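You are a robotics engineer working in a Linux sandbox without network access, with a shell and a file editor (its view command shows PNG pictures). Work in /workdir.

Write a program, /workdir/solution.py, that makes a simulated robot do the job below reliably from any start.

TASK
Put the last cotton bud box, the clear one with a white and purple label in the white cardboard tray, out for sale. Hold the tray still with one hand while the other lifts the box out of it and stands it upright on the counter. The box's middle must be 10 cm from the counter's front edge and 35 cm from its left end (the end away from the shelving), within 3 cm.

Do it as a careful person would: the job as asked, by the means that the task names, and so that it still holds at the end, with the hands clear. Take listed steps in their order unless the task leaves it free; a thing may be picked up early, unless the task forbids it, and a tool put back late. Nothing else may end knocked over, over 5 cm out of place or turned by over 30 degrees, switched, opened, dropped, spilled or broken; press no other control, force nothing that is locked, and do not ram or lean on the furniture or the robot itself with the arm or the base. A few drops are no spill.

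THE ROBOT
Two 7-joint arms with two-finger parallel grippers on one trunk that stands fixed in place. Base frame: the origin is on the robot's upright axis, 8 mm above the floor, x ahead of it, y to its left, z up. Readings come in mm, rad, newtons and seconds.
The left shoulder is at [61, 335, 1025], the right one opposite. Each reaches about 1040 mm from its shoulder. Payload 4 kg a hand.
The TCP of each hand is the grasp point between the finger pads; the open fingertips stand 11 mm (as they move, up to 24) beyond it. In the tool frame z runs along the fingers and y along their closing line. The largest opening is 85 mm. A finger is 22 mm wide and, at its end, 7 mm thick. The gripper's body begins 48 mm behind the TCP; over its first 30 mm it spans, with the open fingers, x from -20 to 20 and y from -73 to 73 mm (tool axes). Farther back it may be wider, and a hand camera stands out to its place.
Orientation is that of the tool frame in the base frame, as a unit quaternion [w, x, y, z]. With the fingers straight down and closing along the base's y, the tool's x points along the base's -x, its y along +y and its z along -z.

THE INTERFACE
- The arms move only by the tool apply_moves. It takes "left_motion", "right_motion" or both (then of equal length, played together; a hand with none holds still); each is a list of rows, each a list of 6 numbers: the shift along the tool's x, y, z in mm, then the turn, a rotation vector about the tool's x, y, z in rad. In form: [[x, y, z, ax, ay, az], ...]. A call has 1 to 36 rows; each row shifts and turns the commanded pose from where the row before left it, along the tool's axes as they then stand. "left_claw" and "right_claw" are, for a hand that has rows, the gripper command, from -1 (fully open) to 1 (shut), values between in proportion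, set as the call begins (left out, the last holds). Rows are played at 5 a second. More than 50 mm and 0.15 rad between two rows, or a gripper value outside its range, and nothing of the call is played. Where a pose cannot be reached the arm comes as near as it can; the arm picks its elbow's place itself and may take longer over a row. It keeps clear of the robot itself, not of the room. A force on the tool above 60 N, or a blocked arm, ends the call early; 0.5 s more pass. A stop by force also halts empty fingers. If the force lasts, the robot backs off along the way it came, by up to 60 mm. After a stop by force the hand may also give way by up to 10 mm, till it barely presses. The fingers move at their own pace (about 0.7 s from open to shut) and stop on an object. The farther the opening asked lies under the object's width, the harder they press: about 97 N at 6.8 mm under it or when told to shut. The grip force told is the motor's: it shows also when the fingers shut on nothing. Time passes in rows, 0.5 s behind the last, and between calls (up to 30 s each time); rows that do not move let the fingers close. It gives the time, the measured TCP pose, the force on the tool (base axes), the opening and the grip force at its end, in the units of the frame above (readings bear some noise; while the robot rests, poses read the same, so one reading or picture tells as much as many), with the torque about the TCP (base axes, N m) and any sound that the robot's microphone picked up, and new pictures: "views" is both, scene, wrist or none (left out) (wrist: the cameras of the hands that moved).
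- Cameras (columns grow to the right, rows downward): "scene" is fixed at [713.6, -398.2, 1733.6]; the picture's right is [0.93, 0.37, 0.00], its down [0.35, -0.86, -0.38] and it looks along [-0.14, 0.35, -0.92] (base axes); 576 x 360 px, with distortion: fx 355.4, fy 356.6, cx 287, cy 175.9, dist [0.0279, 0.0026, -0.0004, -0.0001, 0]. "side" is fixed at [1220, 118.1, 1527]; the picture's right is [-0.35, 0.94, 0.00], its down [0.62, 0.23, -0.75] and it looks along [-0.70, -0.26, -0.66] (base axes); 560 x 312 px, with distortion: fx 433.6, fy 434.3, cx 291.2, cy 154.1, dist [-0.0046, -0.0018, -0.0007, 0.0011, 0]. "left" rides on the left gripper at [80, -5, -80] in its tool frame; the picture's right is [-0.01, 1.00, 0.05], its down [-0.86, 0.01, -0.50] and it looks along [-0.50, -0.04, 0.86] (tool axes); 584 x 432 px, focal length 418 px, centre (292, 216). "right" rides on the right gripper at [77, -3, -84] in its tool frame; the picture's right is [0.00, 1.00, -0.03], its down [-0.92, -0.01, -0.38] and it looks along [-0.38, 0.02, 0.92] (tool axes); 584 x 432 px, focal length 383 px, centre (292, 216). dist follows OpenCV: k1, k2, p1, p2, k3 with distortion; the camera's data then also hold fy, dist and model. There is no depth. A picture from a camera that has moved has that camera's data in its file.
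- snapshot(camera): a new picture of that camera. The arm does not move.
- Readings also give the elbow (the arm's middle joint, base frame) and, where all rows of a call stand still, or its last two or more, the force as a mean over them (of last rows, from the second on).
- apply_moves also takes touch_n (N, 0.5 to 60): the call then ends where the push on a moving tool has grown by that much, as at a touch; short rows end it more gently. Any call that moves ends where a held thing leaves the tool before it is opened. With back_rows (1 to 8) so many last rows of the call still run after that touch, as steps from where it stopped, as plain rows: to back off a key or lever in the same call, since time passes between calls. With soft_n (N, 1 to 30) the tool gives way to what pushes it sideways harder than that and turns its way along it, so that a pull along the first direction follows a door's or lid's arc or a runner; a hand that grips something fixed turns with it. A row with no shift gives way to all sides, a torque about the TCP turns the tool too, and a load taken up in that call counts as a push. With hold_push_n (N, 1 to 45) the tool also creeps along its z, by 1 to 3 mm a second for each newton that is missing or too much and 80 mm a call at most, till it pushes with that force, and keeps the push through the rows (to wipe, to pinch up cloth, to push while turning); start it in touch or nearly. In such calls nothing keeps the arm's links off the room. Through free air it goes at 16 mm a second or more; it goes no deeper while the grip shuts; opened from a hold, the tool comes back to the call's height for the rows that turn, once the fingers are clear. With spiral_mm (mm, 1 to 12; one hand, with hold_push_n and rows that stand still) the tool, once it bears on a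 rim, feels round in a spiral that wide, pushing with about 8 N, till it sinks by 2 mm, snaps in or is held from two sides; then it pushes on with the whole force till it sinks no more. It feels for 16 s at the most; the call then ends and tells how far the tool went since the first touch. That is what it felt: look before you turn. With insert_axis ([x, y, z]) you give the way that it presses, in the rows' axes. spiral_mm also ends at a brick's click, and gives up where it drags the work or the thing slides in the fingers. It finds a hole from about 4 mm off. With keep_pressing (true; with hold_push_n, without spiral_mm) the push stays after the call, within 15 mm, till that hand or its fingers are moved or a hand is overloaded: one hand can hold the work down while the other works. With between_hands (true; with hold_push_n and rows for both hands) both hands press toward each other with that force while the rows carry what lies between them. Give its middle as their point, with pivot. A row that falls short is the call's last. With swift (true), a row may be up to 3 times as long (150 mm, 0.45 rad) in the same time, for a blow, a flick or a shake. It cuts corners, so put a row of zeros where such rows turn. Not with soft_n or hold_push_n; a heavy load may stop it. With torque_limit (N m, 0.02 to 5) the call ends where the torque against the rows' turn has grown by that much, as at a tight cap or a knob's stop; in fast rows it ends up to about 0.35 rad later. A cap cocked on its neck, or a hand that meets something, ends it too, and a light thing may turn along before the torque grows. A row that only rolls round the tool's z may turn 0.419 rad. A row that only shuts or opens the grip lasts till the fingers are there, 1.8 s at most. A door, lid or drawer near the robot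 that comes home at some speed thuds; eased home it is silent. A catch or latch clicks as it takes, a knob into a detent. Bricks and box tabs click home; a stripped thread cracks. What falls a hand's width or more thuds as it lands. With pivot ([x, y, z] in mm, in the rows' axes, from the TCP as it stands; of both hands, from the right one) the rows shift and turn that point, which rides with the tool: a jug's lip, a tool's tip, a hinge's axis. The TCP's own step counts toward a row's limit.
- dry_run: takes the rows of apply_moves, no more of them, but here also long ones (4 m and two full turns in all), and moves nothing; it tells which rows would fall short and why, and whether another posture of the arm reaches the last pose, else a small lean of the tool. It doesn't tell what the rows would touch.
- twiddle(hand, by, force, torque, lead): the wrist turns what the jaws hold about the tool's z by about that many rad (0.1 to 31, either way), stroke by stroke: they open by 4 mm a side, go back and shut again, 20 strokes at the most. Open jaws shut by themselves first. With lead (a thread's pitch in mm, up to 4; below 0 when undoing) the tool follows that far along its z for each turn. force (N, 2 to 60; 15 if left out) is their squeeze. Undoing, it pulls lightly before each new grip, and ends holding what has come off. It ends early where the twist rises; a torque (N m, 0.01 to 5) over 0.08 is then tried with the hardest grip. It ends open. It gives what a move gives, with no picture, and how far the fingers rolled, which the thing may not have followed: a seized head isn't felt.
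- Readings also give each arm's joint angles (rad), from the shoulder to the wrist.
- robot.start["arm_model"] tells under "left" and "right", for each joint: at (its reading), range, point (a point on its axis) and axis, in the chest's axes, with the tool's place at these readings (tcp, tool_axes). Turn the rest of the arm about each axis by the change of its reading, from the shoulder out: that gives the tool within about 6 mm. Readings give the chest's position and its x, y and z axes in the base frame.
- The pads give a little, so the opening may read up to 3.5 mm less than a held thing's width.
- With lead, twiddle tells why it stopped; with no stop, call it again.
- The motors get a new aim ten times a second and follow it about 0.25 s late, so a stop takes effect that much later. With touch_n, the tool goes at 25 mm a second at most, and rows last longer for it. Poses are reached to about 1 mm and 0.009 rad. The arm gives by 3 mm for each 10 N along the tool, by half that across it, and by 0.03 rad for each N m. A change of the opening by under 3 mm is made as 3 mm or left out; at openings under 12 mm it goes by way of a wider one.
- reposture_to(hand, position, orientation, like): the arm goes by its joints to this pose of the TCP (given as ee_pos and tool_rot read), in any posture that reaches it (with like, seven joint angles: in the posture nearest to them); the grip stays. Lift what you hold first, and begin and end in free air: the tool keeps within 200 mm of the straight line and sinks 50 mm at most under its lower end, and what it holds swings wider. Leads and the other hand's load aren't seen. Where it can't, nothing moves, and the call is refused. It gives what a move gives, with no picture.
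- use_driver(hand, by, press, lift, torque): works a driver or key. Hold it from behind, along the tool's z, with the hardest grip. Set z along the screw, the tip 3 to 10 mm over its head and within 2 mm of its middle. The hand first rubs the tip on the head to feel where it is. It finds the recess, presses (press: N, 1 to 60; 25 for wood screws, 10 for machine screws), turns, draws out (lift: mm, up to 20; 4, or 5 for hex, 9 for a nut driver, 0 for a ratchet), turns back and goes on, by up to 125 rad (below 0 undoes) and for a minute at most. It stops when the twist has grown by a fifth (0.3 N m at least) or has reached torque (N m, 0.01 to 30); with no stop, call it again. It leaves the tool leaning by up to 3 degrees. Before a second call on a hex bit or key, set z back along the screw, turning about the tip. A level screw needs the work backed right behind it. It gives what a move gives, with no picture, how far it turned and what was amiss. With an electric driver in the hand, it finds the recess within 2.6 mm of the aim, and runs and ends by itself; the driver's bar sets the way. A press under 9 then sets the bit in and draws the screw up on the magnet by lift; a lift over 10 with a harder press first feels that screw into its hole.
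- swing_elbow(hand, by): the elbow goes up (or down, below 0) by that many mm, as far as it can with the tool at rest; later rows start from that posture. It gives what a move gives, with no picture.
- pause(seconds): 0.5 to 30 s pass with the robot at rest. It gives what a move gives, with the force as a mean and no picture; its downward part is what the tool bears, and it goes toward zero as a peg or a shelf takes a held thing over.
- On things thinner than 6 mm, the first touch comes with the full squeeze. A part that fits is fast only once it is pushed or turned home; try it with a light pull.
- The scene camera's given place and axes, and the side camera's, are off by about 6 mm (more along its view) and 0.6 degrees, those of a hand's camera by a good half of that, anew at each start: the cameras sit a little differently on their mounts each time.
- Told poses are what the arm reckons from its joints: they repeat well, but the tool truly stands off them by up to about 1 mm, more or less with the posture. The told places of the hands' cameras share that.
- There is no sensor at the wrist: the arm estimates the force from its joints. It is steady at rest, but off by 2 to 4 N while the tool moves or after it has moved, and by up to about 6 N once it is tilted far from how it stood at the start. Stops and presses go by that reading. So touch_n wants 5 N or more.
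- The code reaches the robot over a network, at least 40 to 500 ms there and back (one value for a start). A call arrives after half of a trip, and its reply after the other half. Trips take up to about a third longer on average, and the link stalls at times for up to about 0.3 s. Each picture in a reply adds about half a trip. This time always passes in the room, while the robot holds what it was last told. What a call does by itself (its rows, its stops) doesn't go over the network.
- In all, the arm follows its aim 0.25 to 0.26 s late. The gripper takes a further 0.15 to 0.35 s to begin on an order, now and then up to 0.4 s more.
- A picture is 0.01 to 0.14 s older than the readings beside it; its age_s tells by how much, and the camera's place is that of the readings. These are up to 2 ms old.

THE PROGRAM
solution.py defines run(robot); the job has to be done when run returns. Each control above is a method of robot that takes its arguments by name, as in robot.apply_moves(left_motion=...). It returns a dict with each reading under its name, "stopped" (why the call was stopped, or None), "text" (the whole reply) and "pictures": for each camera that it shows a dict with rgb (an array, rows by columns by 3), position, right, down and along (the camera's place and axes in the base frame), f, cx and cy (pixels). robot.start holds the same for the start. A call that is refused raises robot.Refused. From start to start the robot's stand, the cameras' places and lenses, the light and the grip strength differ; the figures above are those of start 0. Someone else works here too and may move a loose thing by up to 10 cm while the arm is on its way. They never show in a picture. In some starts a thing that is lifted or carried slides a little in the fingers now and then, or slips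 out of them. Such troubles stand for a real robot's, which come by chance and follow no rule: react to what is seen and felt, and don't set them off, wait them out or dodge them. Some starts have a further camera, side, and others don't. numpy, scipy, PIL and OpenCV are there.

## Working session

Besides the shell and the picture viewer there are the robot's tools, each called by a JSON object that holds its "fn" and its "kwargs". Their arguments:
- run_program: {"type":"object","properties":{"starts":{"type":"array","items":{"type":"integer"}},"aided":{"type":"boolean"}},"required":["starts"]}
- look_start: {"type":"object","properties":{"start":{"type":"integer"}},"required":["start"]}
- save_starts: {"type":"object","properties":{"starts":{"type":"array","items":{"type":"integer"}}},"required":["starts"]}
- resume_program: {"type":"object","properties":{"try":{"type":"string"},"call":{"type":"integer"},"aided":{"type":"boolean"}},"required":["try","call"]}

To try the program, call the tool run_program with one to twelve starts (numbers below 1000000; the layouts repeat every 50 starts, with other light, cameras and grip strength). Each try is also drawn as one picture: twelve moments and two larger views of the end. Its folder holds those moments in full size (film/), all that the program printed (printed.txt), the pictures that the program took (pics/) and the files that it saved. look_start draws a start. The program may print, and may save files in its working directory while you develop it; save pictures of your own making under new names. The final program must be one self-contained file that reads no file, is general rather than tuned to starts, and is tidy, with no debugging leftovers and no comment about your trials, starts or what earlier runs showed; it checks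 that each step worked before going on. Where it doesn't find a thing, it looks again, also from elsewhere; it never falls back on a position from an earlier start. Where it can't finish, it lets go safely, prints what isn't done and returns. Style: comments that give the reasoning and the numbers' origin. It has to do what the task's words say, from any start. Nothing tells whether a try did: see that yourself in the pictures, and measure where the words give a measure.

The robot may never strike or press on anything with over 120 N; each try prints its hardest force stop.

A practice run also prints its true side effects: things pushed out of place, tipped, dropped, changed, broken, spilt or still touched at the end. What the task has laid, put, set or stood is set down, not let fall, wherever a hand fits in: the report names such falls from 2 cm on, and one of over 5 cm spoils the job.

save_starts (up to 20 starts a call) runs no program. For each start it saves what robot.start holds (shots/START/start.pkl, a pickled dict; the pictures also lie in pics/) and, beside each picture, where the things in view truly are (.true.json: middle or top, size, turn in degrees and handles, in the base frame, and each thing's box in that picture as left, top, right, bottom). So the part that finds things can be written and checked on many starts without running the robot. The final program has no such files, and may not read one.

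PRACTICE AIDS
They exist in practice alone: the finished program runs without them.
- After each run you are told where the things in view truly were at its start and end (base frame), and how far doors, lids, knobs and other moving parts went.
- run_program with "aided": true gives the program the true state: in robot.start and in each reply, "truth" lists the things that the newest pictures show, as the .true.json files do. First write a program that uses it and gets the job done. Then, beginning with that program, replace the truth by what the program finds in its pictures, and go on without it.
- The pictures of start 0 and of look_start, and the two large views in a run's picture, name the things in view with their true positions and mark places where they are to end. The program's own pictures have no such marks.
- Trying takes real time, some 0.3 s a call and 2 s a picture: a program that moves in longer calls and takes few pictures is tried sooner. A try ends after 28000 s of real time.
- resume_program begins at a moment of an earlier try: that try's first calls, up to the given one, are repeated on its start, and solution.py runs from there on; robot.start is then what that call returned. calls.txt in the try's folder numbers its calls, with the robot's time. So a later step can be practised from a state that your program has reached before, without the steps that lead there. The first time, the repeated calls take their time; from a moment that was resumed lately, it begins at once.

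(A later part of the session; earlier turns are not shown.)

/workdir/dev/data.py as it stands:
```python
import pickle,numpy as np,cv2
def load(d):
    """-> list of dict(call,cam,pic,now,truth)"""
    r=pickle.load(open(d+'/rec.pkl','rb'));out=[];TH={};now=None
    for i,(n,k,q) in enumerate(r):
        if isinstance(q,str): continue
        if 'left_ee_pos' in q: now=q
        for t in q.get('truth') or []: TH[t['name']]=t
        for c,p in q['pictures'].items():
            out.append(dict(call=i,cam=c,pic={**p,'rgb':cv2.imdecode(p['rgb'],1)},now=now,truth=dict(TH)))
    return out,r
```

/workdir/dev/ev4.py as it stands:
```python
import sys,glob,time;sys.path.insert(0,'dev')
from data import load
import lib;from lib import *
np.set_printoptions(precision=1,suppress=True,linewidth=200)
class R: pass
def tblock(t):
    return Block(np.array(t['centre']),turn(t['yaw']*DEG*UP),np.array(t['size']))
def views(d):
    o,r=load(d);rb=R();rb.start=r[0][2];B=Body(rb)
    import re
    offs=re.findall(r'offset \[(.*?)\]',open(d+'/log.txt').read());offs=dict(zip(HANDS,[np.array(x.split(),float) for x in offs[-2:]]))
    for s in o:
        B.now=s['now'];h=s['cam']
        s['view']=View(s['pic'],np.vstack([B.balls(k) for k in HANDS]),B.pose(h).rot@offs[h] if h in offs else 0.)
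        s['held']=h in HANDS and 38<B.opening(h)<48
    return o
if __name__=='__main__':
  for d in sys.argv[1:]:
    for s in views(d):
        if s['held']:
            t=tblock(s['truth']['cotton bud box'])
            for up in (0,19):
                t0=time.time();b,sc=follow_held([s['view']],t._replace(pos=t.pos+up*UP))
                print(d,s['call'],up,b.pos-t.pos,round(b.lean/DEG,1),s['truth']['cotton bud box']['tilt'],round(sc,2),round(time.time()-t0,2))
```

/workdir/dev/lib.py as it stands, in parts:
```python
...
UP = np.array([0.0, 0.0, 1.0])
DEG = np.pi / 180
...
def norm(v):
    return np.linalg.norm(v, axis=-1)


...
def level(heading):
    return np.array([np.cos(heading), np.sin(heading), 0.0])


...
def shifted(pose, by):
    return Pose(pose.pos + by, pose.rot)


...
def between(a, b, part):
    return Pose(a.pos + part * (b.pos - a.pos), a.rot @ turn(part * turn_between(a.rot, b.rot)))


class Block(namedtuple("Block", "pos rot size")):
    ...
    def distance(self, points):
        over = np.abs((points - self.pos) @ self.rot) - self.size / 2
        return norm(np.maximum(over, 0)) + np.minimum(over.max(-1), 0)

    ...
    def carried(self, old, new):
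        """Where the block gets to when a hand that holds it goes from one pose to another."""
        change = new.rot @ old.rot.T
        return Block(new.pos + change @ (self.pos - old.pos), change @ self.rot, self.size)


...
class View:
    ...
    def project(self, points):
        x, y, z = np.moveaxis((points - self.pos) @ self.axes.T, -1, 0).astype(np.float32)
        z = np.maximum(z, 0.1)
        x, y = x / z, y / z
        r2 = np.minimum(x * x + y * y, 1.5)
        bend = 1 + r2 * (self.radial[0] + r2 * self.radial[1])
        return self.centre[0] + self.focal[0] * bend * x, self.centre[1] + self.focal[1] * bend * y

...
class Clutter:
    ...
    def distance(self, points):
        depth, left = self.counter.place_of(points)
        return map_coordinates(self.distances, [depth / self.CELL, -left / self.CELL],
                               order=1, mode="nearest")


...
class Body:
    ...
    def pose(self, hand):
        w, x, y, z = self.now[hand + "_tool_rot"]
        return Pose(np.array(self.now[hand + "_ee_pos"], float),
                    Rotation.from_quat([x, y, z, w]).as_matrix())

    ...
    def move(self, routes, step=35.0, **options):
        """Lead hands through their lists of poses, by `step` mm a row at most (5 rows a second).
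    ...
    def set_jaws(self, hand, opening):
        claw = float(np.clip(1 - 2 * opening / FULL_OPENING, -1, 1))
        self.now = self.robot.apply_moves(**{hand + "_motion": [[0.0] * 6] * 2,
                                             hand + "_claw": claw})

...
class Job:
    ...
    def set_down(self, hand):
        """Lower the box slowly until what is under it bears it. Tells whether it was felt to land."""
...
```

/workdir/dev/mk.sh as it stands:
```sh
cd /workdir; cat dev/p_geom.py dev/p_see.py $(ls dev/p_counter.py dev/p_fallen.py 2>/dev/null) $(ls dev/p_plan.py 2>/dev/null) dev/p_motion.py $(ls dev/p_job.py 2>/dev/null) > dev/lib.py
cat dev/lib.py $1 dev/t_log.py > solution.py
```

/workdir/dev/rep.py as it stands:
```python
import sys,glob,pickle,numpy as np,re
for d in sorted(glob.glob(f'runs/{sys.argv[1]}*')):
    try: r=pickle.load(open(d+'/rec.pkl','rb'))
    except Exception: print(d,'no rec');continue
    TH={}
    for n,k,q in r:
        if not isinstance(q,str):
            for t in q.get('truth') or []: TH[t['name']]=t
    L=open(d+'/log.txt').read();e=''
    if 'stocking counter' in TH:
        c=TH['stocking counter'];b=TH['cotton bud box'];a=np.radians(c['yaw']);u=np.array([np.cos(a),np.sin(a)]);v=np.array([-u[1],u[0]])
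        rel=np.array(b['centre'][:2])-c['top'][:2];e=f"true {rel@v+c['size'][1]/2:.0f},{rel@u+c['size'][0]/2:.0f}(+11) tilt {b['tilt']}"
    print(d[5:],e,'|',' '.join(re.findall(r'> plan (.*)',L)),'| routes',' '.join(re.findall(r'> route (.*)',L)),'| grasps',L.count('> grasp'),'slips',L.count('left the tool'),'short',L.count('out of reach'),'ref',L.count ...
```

View /workdir/dev/sheet.png

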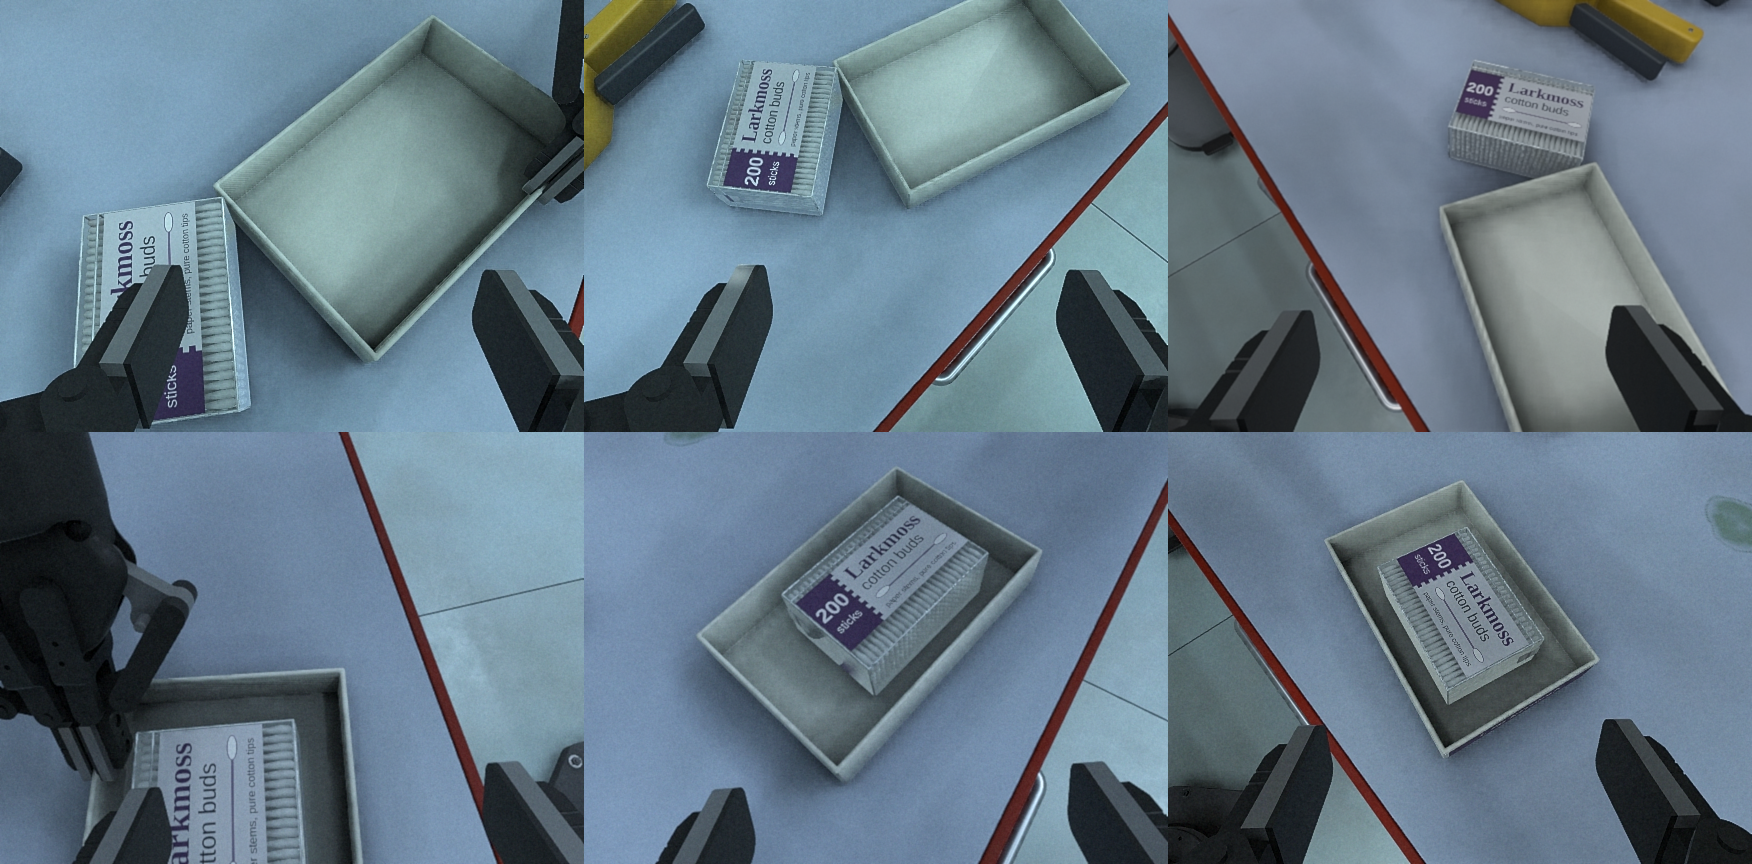

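```bash
cd /workdir; python - <<'E'
import sys;sys.path.insert(0,'dev')
from ev4 import *
ims=[]
for s in (0,22,12,23):
    for x in views(f'runs/011_start{s}'):
        if x['cam']=='side':
            u,v=x['view'].project(np.array([x['truth']['cotton bud box']['centre']]));u,v=int(u[0]),int(v[0])
            if 50<u and 50<v: ims.append(cv2.resize(x['pic']['rgb'][v-50:v+50,u-50:u+50,::-1],(450,450),interpolation=cv2.INTER_CUBIC))
            break
# rectified label
x=[x for x in views('runs/011_start1') if x['call']==61][0];t=x['truth']['cotton bud box'];a=t['yaw']*DEG
g=np.array(t['centre'])+21*UP+np.linspace(-1.2,1.2,600)[None,:,None]*52.5*level(a)-np.linspace(-1.2,1.2,450)[:,None,None]*37.5*level(a+np.pi/2)
u,v=x['view'].project(g);im=cv2.remap(x['pic']['rgb'][...,::-1].copy(),u,v,cv2.INTER_CUBIC)
for k in np.arange(-1,1.1,.2): cv2.line(im,(int(300+250*k),0),(int(300+250*k),15),(0,255,0));cv2.line(im,(0,int(225+187.5*k)),(15,int(225+187.5*k)),(0,255,0))
print(im[130:150,70:90].mean((0,1)),im[105:115,300:400].mean((0,1)))
cv2.imwrite('dev/sheet.png',np.hstack(ims[:2]+[im]))
E
```

```text
[77.1 43.5 54.5] [146.2 137.1 124.5]
```

View /workdir/dev/sheet.png

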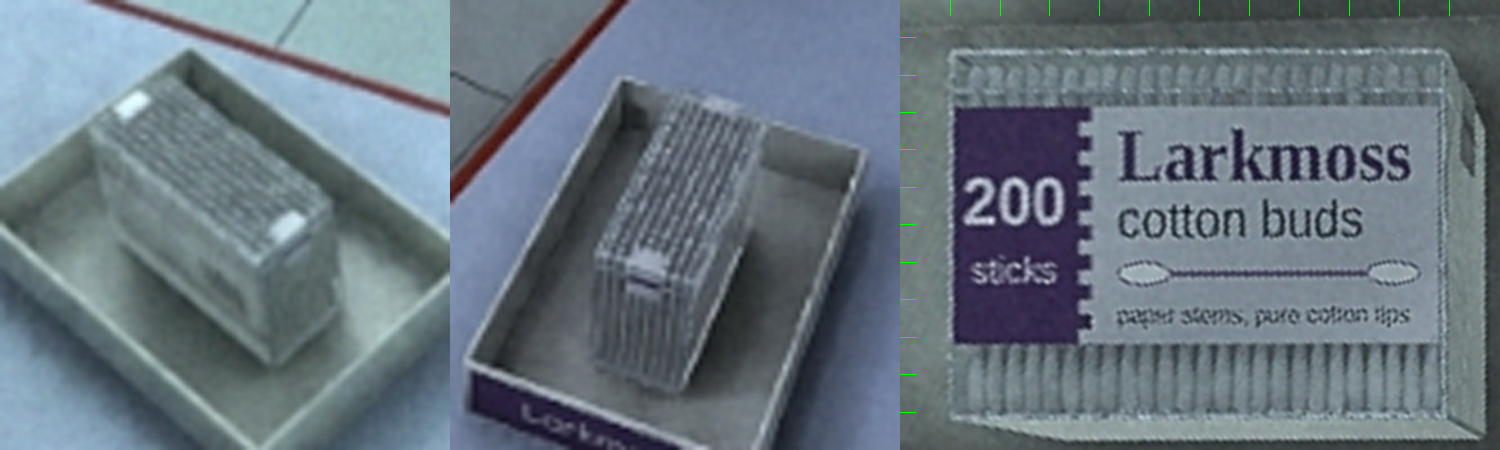

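```bash
cd /workdir; cat > dev/x_drop.py <<'E'


# dev only: let the box go on purpose
_MODES = {(784,-210):('rim',10),(696,-166):('rim',-15),(796,-90):('push',1,150),(717,-134):('push',1,100),(739,-45):('push',-1,130),(738,-120):('rim',-12),(736,-115):('rim',-25),(729,-36):('rim',3)}
_carry = Job.carry
def _drop(self, hand, route, step, **o):
    key = min(_MODES, key=lambda k: norm(np.array(k) - self.tray.pos[:2])); mode, v, lim = (*_MODES[key], _MODES[key][-1])[:3]
    if len(route) < 4 or getattr(self, 'dropped', 0): return _carry(self, hand, route, step, **o)
    self.dropped = 1; start = self.body.pose(hand); stops = [start, *route]
    fine = [between(a, b, p) for a, b in zip(stops, stops[1:]) for p in np.linspace(0, 1, 12)[1:]]
    n = next(i for i, p in enumerate(fine) if self.tray._replace(size=self.tray.size + [0, 0, 900]).distance(self.box.carried(start, p).pos) > lim)
    if not _carry(self, hand, fine[:n + 1], step): return False
    if mode == 'push': self.set_down(hand)
    self.body.set_jaws(hand, 85)
    if mode == 'push':
        p = self.body.pose(hand); d = -v * self.box.rot[:, 1] * np.sign(self.box.rot[0, 1])
        self.body.move({hand: [shifted(p, 5 * UP), shifted(p, 5 * UP + 66 * d)]}, 12)
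        self.body.move({hand: [shifted(p, 40 * UP + 66 * d)]}, 12)
    return False
Job.carry = _drop
E
sh dev/mk.sh dev/x_drop.py
```

```text
(no output)
```

{"fn": "run_program", "kwargs": {"starts": [12,7,18,22,25,23], "aided": true}}

```text
start 12: the program ran to its end; ended at 103 s after 48 calls; force stops 0; side effects: none; picture: runs/012_start12/film.png
truly, at the start (base frame, mm): display tray middle [797.0, -91.0, 809.0], turned 19.0 degrees; cotton bud box middle [797.0, -91.0, 834.0], turned -71.0 degrees; stocking counter top [1044.0, -97.0, 792.0], turned -83.0 degrees
truly, at the end (base frame, mm): display tray middle [796.0, -90.0, 809.0], turned 19.0 degrees; cotton bud box middle [729.0, 220.0, 830.0], turned -61.0 degrees; stocking counter top [1044.0, -97.0, 792.0], turned -83.0 degrees; face cream carton middle [895.0, 510.0, 847.0], turned -73.0 degrees; counter scale tare button middle [924.0, 303.0, 812.0], slid to -0.0 (shut 0.0, open 2.0)
truly, parts that move: counter scale tare button slides from 0 (shut) to 2 (open) mm: -0 at the start, -0 to -0 on the way, -0 at the end; labeller hundreds dial turns from 0 (shut) to 270 (open) degrees: 30 at the start, 30 to 30 on the way, 30 at the end; labeller trigger turns from 0 (shut) to 15 (open) degrees: -0 at the start, -0 to -0 on the way, -0 at the end; labels drawer slides from 0 (shut) to 383 (open) mm: 0 at the start, 0 to 0 on the way, 0 at the end; labeller units dial turns from 0 (shut) to 270 (open) degrees: 0 at the start, 0 to 0 on the way, 0 at the end; labeller tens dial turns from 0 (shut) to 270 (open) degrees: 60 at the start, 60 to 60 on the way, 60 at the end; testers drawer slides from 0 (shut) to 383 (open) mm: 71.9 at the start, 71.9 to 71.9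 on the way, 71.9 at the end; counter cupboard door turns from 0 (shut) to 115 (open) degrees: 7.5 at the start, 7.5 to 7.5 on the way, 7.5 at the end
The box stands 95 mm from the front edge and 341 mm from the left end.

start 7: the program ran to its end; ended at 122 s after 60 calls; force stops 0; side effects: none; picture: runs/012_start7/film.png
truly, at the start (base frame, mm): display tray middle [717.0, -134.0, 792.0], turned 3.0 degrees; cotton bud box middle [717.0, -134.0, 816.0], turned -87.0 degrees; stocking counter top [966.0, -156.0, 775.0], turned -86.0 degrees
truly, at the end (base frame, mm): display tray middle [717.0, -134.0, 792.0], turned 3.0 degrees; cotton bud box middle [683.0, 149.0, 812.0], turned -77.0 degrees; stocking counter top [966.0, -156.0, 775.0], turned -86.0 degrees; face cream carton middle [846.0, 451.0, 829.0], turned -76.0 degrees
truly, parts that move: counter scale tare button slides from 0 (shut) to 2 (open) mm: -0 at the start, -0 to -0 on the way, -0 at the end; labeller hundreds dial turns from 0 (shut) to 270 (open) degrees: 30 at the start, 30 to 30 on the way, 30 at the end; labeller trigger turns from 0 (shut) to 15 (open) degrees: -0 at the start, -0 to -0 on the way, -0 at the end; labels drawer slides from 0 (shut) to 374 (open) mm: 0 at the start, 0 to 0 on the way, 0 at the end; labeller units dial turns from 0 (shut) to 270 (open) degrees: 0 at the start, 0 to 0 on the way, 0 at the end; labeller tens dial turns from 0 (shut) to 270 (open) degrees: 60 at the start, 60 to 60 on the way, 60 at the end; testers drawer slides from 0 (shut) to 374 (open) mm: 51.4 at the start, 51.4 to 51.4 on the way, 51.4 at the end; counter cupboard door turns from 0 (shut) to 115 (open) degrees: 0 at the start, 0 to 0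 on the way, 0 at the end
The box stands 101 mm from the front edge and 351 mm from the left end.

start 18: the program ran to its end; ended at 119 s after 65 calls; force stops 0; side effects: none; picture: runs/012_start18/film.png
truly, at the start (base frame, mm): display tray middle [739.0, -45.0, 822.0], turned 15.0 degrees; cotton bud box middle [739.0, -45.0, 847.0], turned -75.0 degrees; stocking counter top [994.0, -46.0, 805.0], turned -85.0 degrees
truly, at the end (base frame, mm): display tray middle [814.0, -91.0, 822.0], turned 15.0 degrees; cotton bud box middle [694.0, 268.0, 843.0], turned 65.0 degrees; stocking counter top [994.0, -46.0, 805.0], turned -85.0 degrees; counter scale tare button middle [876.0, 358.0, 824.0], slid to -0.0 (shut 0.0, open 2.0); face cream carton middle [857.0, 567.0, 860.0], turned -75.0 degrees
truly, parts that move: counter scale tare button slides from 0 (shut) to 2 (open) mm: -0 at the start, -0 to -0 on the way, -0 at the end; labeller hundreds dial turns from 0 (shut) to 270 (open) degrees: 30 at the start, 30 to 30 on the way, 30 at the end; labeller tens dial turns from 0 (shut) to 270 (open) degrees: 60 at the start, 60 to 60 on the way, 60 at the end; labeller trigger turns from 0 (shut) to 15 (open) degrees: -0 at the start, -0 to -0 on the way, -0 at the end; labels drawer slides from 0 (shut) to 381 (open) mm: 0 at the start, 0 to 0 on the way, 0 at the end; labeller units dial turns from 0 (shut) to 270 (open) degrees: 0 at the start, 0 to 0 on the way, 0 at the end; counter cupboard door turns from 0 (shut) to 115 (open) degrees: 13.2 at the start, 13.2 to 13.2 on the way, 13.2 at the end; print button slides from 0 (shut) to 3 (open) mm: -0 at the start, -0 to -0 on the way, -0 at the end
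The box stands 100 mm from the front edge and 349 mm from the left end.

start 22: the program ran to its end; ended at 109 s after 57 calls; force stops 0; side effects: shelf buds tipped; shelf buds was dropped, not set down; cotton bud box was let fall 5 cm into its place; picture: runs/012_start22/film.png
truly, at the start (base frame, mm): display tray middle [738.0, -120.0, 814.0], turned 12.0 degrees; cotton bud box middle [738.0, -120.0, 839.0], turned -78.0 degrees; stocking counter top [989.0, -128.0, 797.0], turned -87.0 degrees
truly, at the end (base frame, mm): display tray middle [738.0, -119.0, 814.0], turned 12.0 degrees; cotton bud box middle [740.0, -134.0, 822.0], turned -71.0 degrees; stocking counter top [989.0, -128.0, 797.0], turned -87.0 degrees; labeller trigger middle [918.0, 52.0, 817.0], turned to -0.0 degrees (shut 0.0, open 15.0); labels drawer middle [776.0, -14.0, 655.0], slid to 28.7 (shut 0.0, open 383.0); labeller units dial middle [967.0, 115.0, 844.0], turned to 0.0 degrees (shut 0.0, open 270.0); sponge middle [885.0, -477.0, 813.0]; price labeller middle [971.0, 93.0, 817.0], turned -105.0 degrees; labeller tens dial middle [977.0, 153.0, 844.0], turned to 60.0 degrees (shut 0.0, open 270.0); labeller hundreds dial middle [987.0, 192.0, 844.0], turned to 30.0 degrees (shut 0.0, open 270.0); counter scale tare button middle [902.0, 276.0, 815.0], slid to -0.0 (shut 0.0, open 2.0); price label roll middle [1025.0, 107.0, 815.0], turned -105.0 degrees
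truly, parts that move: counter scale tare button slides from 0 (shut) to 2 (open) mm: -0 at the start, -0 to -0 on the way, -0 at the end; labeller trigger turns from 0 (shut) to 15 (open) degrees: -0 at the start, -0 to -0 on the way, -0 at the end; labels drawer slides from 0 (shut) to 383 (open) mm: 28.7 at the start, 28.7 to 28.7 on the way, 28.7 at the end; labeller units dial turns from 0 (shut) to 270 (open) degrees: 0 at the start, 0 to 0 on the way, 0 at the end; labeller tens dial turns from 0 (shut) to 270 (open) degrees: 60 at the start, 60 to 60 on the way, 60 at the end; labeller hundreds dial turns from 0 (shut) to 270 (open) degrees: 30 at the start, 30 to 30 on the way, 30 at the end; counter cupboard door turns from 0 (shut) to 115 (open) degrees: 0 at the start, 0 to 0 on the way, 0 at the end; print button slides from 0 (shut) to 3 (open) mm: -0 at the start, -0 to -0 on the way, -0 at the end
Not done: the box does not stand in its place, because the box was lost from sight.

start 25: the program ran to its end; ended at 113 s after 49 calls; force stops 0; side effects: shelf buds tipped; shelf buds was dropped, not set down; cotton bud box was let fall 5 cm into its place; picture: runs/012_start25/film.png
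truly, at the start (base frame, mm): display tray middle [736.0, -115.0, 809.0], turned 14.0 degrees; cotton bud box middle [736.0, -115.0, 833.0], turned -76.0 degrees; stocking counter top [988.0, -111.0, 792.0], turned -84.0 degrees
truly, at the end (base frame, mm): display tray middle [737.0, -115.0, 809.0], turned 14.0 degrees; cotton bud box middle [739.0, -120.0, 817.0], turned -73.0 degrees; stocking counter top [988.0, -111.0, 792.0], turned -84.0 degrees; labeller trigger middle [887.0, 87.0, 811.0], turned to -0.0 degrees (shut 0.0, open 15.0); labels drawer middle [801.0, -11.0, 652.0], slid to 0.0 (shut 0.0, open 374.0); labeller units dial middle [953.0, 129.0, 838.0], turned to 0.0 degrees (shut 0.0, open 270.0); price labeller middle [949.0, 108.0, 811.0], turned -124.0 degrees; labeller tens dial middle [975.0, 162.0, 838.0], turned to 60.0 degrees (shut 0.0, open 270.0); counter scale tare button middle [864.0, 287.0, 811.0], slid to -0.0 (shut 0.0, open 2.0); price label roll middle [1004.0, 104.0, 809.0], turned -124.0 degrees; labeller hundreds dial middle [997.0, 194.0, 838.0], turned to 30.0 degrees (shut 0.0, open 270.0); sponge middle [954.0, -500.0, 808.0]
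truly, parts that move: counter scale tare button slides from 0 (shut) to 2 (open) mm: -0 at the start, -0 to -0 on the way, -0 at the end; labeller trigger turns from 0 (shut) to 15 (open) degrees: -0 at the start, -0 to -0 on the way, -0 at the end; labels drawer slides from 0 (shut) to 374 (open) mm: 0 at the start, 0 to 0 on the way, 0 at the end; labeller units dial turns from 0 (shut) to 270 (open) degrees: 0 at the start, 0 to 0 on the way, 0 at the end; labeller tens dial turns from 0 (shut) to 270 (open) degrees: 60 at the start, 60 to 60 on the way, 60 at the end; labeller hundreds dial turns from 0 (shut) to 270 (open) degrees: 30 at the start, 30 to 30 on the way, 30 at the end; counter cupboard door turns from 0 (shut) to 115 (open) degrees: 0 at the start, 0 to 0 on the way, 0 at the end; clear button slides from 0 (shut) to 3 (open) mm: -0 at the start, -0 to -0 on the way, -0 at the end
Not done: the box does not stand in its place, because the box was lost from sight.

start 23: the program ran to its end; ended at 106 s after 52 calls; force stops 0; side effects: none; picture: runs/012_start23/film.png
truly, at the start (base frame, mm): display tray middle [729.0, -36.0, 821.0], turned 11.0 degrees; cotton bud box middle [729.0, -36.0, 846.0], turned -79.0 degrees; stocking counter top [974.0, -45.0, 804.0], turned -84.0 degrees
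truly, at the end (base frame, mm): display tray middle [728.0, -37.0, 821.0], turned 11.0 degrees; cotton bud box middle [694.0, 83.0, 866.0], turned -73.0 degrees; stocking counter top [974.0, -45.0, 804.0], turned -84.0 degrees; labeller hundreds dial middle [873.0, 262.0, 851.0], turned to 30.0 degrees (shut 0.0, open 270.0); labeller tens dial middle [895.0, 229.0, 851.0], turned to 60.0 degrees (shut 0.0, open 270.0); labeller units dial middle [917.0, 195.0, 851.0], turned to 0.0 degrees (shut 0.0, open 270.0); price labeller middle [936.0, 184.0, 824.0], turned -57.0 degrees; labeller trigger middle [932.0, 117.0, 824.0], turned to -0.0 degrees (shut 0.0, open 15.0); labels drawer middle [784.0, 60.0, 662.0], slid to 0.0 (shut 0.0, open 383.0); counter scale tare button middle [865.0, 360.0, 825.0], slid to -0.0 (shut 0.0, open 2.0); price label roll middle [961.0, 234.0, 822.0], turned -57.0 degrees
truly, parts that move: labeller hundreds dial turns from 0 (shut) to 270 (open) degrees: 30 at the start, 30 to 30 on the way, 30 at the end; counter scale tare button slides from 0 (shut) to 2 (open) mm: -0 at the start, -0 to -0 on the way, -0 at the end; labeller tens dial turns from 0 (shut) to 270 (open) degrees: 60 at the start, 60 to 60 on the way, 60 at the end; labeller units dial turns from 0 (shut) to 270 (open) degrees: 0 at the start, 0 to 0 on the way, 0 at the end; labeller trigger turns from 0 (shut) to 15 (open) degrees: -0 at the start, -0 to -0 on the way, -0 at the end; labels drawer slides from 0 (shut) to 383 (open) mm: 0 at the start, 0 to 0 on the way, 0 at the end; testers drawer slides from 0 (shut) to 383 (open) mm: 75.7 at the start, 75.7 to 75.7 on the way, 75.7 at the end; print button slides from 0 (shut) to 3 (open) mm: -0 at the start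, -0 to -0 on the way, -0 at the end
Not done: the box does not stand in its place, because the box was lost from sight.
```

```bash
cd /workdir; sh dev/mk.sh; ls runs | tail -7; python dev/rep.py 012; python - <<'E'
import sys,glob;sys.path.insert(0,'dev')
from data import load
import numpy as np,cv2
ims=[]
for d in sorted(glob.glob('runs/012*')):
    o,_=load(d);H=[x for x in o if x['truth']['cotton bud box']['tilt']>10]
    print(d,[(x['call'],x['cam'][0],x['truth']['cotton bud box']['tilt']) for x in H])
    if H: ims.append(H[-2 if H[-1]['truth']['cotton bud box']['tilt']>60 else 0]['pic']['rgb'][...,::-1])
ims+=[ims[0]*0]*(6-len(ims))
cv2.imwrite('dev/sheet.png',np.vstack([np.hstack(ims[:3]),np.hstack(ims[3:])]))
E
```

```text
011_start7
012_start12
012_start18
012_start22
012_start23
012_start25
012_start7
012_start12 true 94,328(+11) tilt 0 | left 24.1 0.0 0.0 | routes 1.8 0.0 | grasps 1 slips 0 short 0 ref 0 | 95  341 
012_start18 true 95,340(+11) tilt 0 | left 36.0 0.0 0.0 | routes 19.4 17.4 | grasps 2 slips 0 short 0 ref 0 | 100  349 
012_start22 true 119,674(+11) tilt 90 | left 15.6 0.0 0.0 | routes 1.2 1.2 | grasps 2 slips 1 short 0 ref 0 | Not done: the box does not stand in its place, because the box was lost from sight.
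012_start23 true 103,524(+11) tilt 37 | left 17.7 0.0 0.0 | routes 1.1 | grasps 1 slips 0 short 0 ref 0 | Not done: the box does not stand in its place, because the box was lost from sight.
012_start25 true 110,648(+11) tilt 90 | left 20.2 0.0 0.0 | routes 1.2 | grasps 1 slips 0 short 0 ref 0 | Not done: the box does not stand in its place, because the box was lost from sight.
012_start7 true 98,341(+11) tilt 0 | left 19.9 0.0 0.0 | routes 1.0 0.1 | grasps 2 slips 0 short 0 ref 0 | 101  351 
runs/012_start12 []
runs/012_start18 []
runs/012_start22 [(46, 'l', 90), (56, 'l', 90), (57, 'r', 90)]
runs/012_start23 [(37, 'l', 37), (47, 'l', 37), (48, 'r', 37), (51, 'l', 37), (52, 'r', 37)]
runs/012_start25 [(38, 'l', 90), (48, 'l', 90), (49, 'r', 90)]
runs/012_start7 []
```

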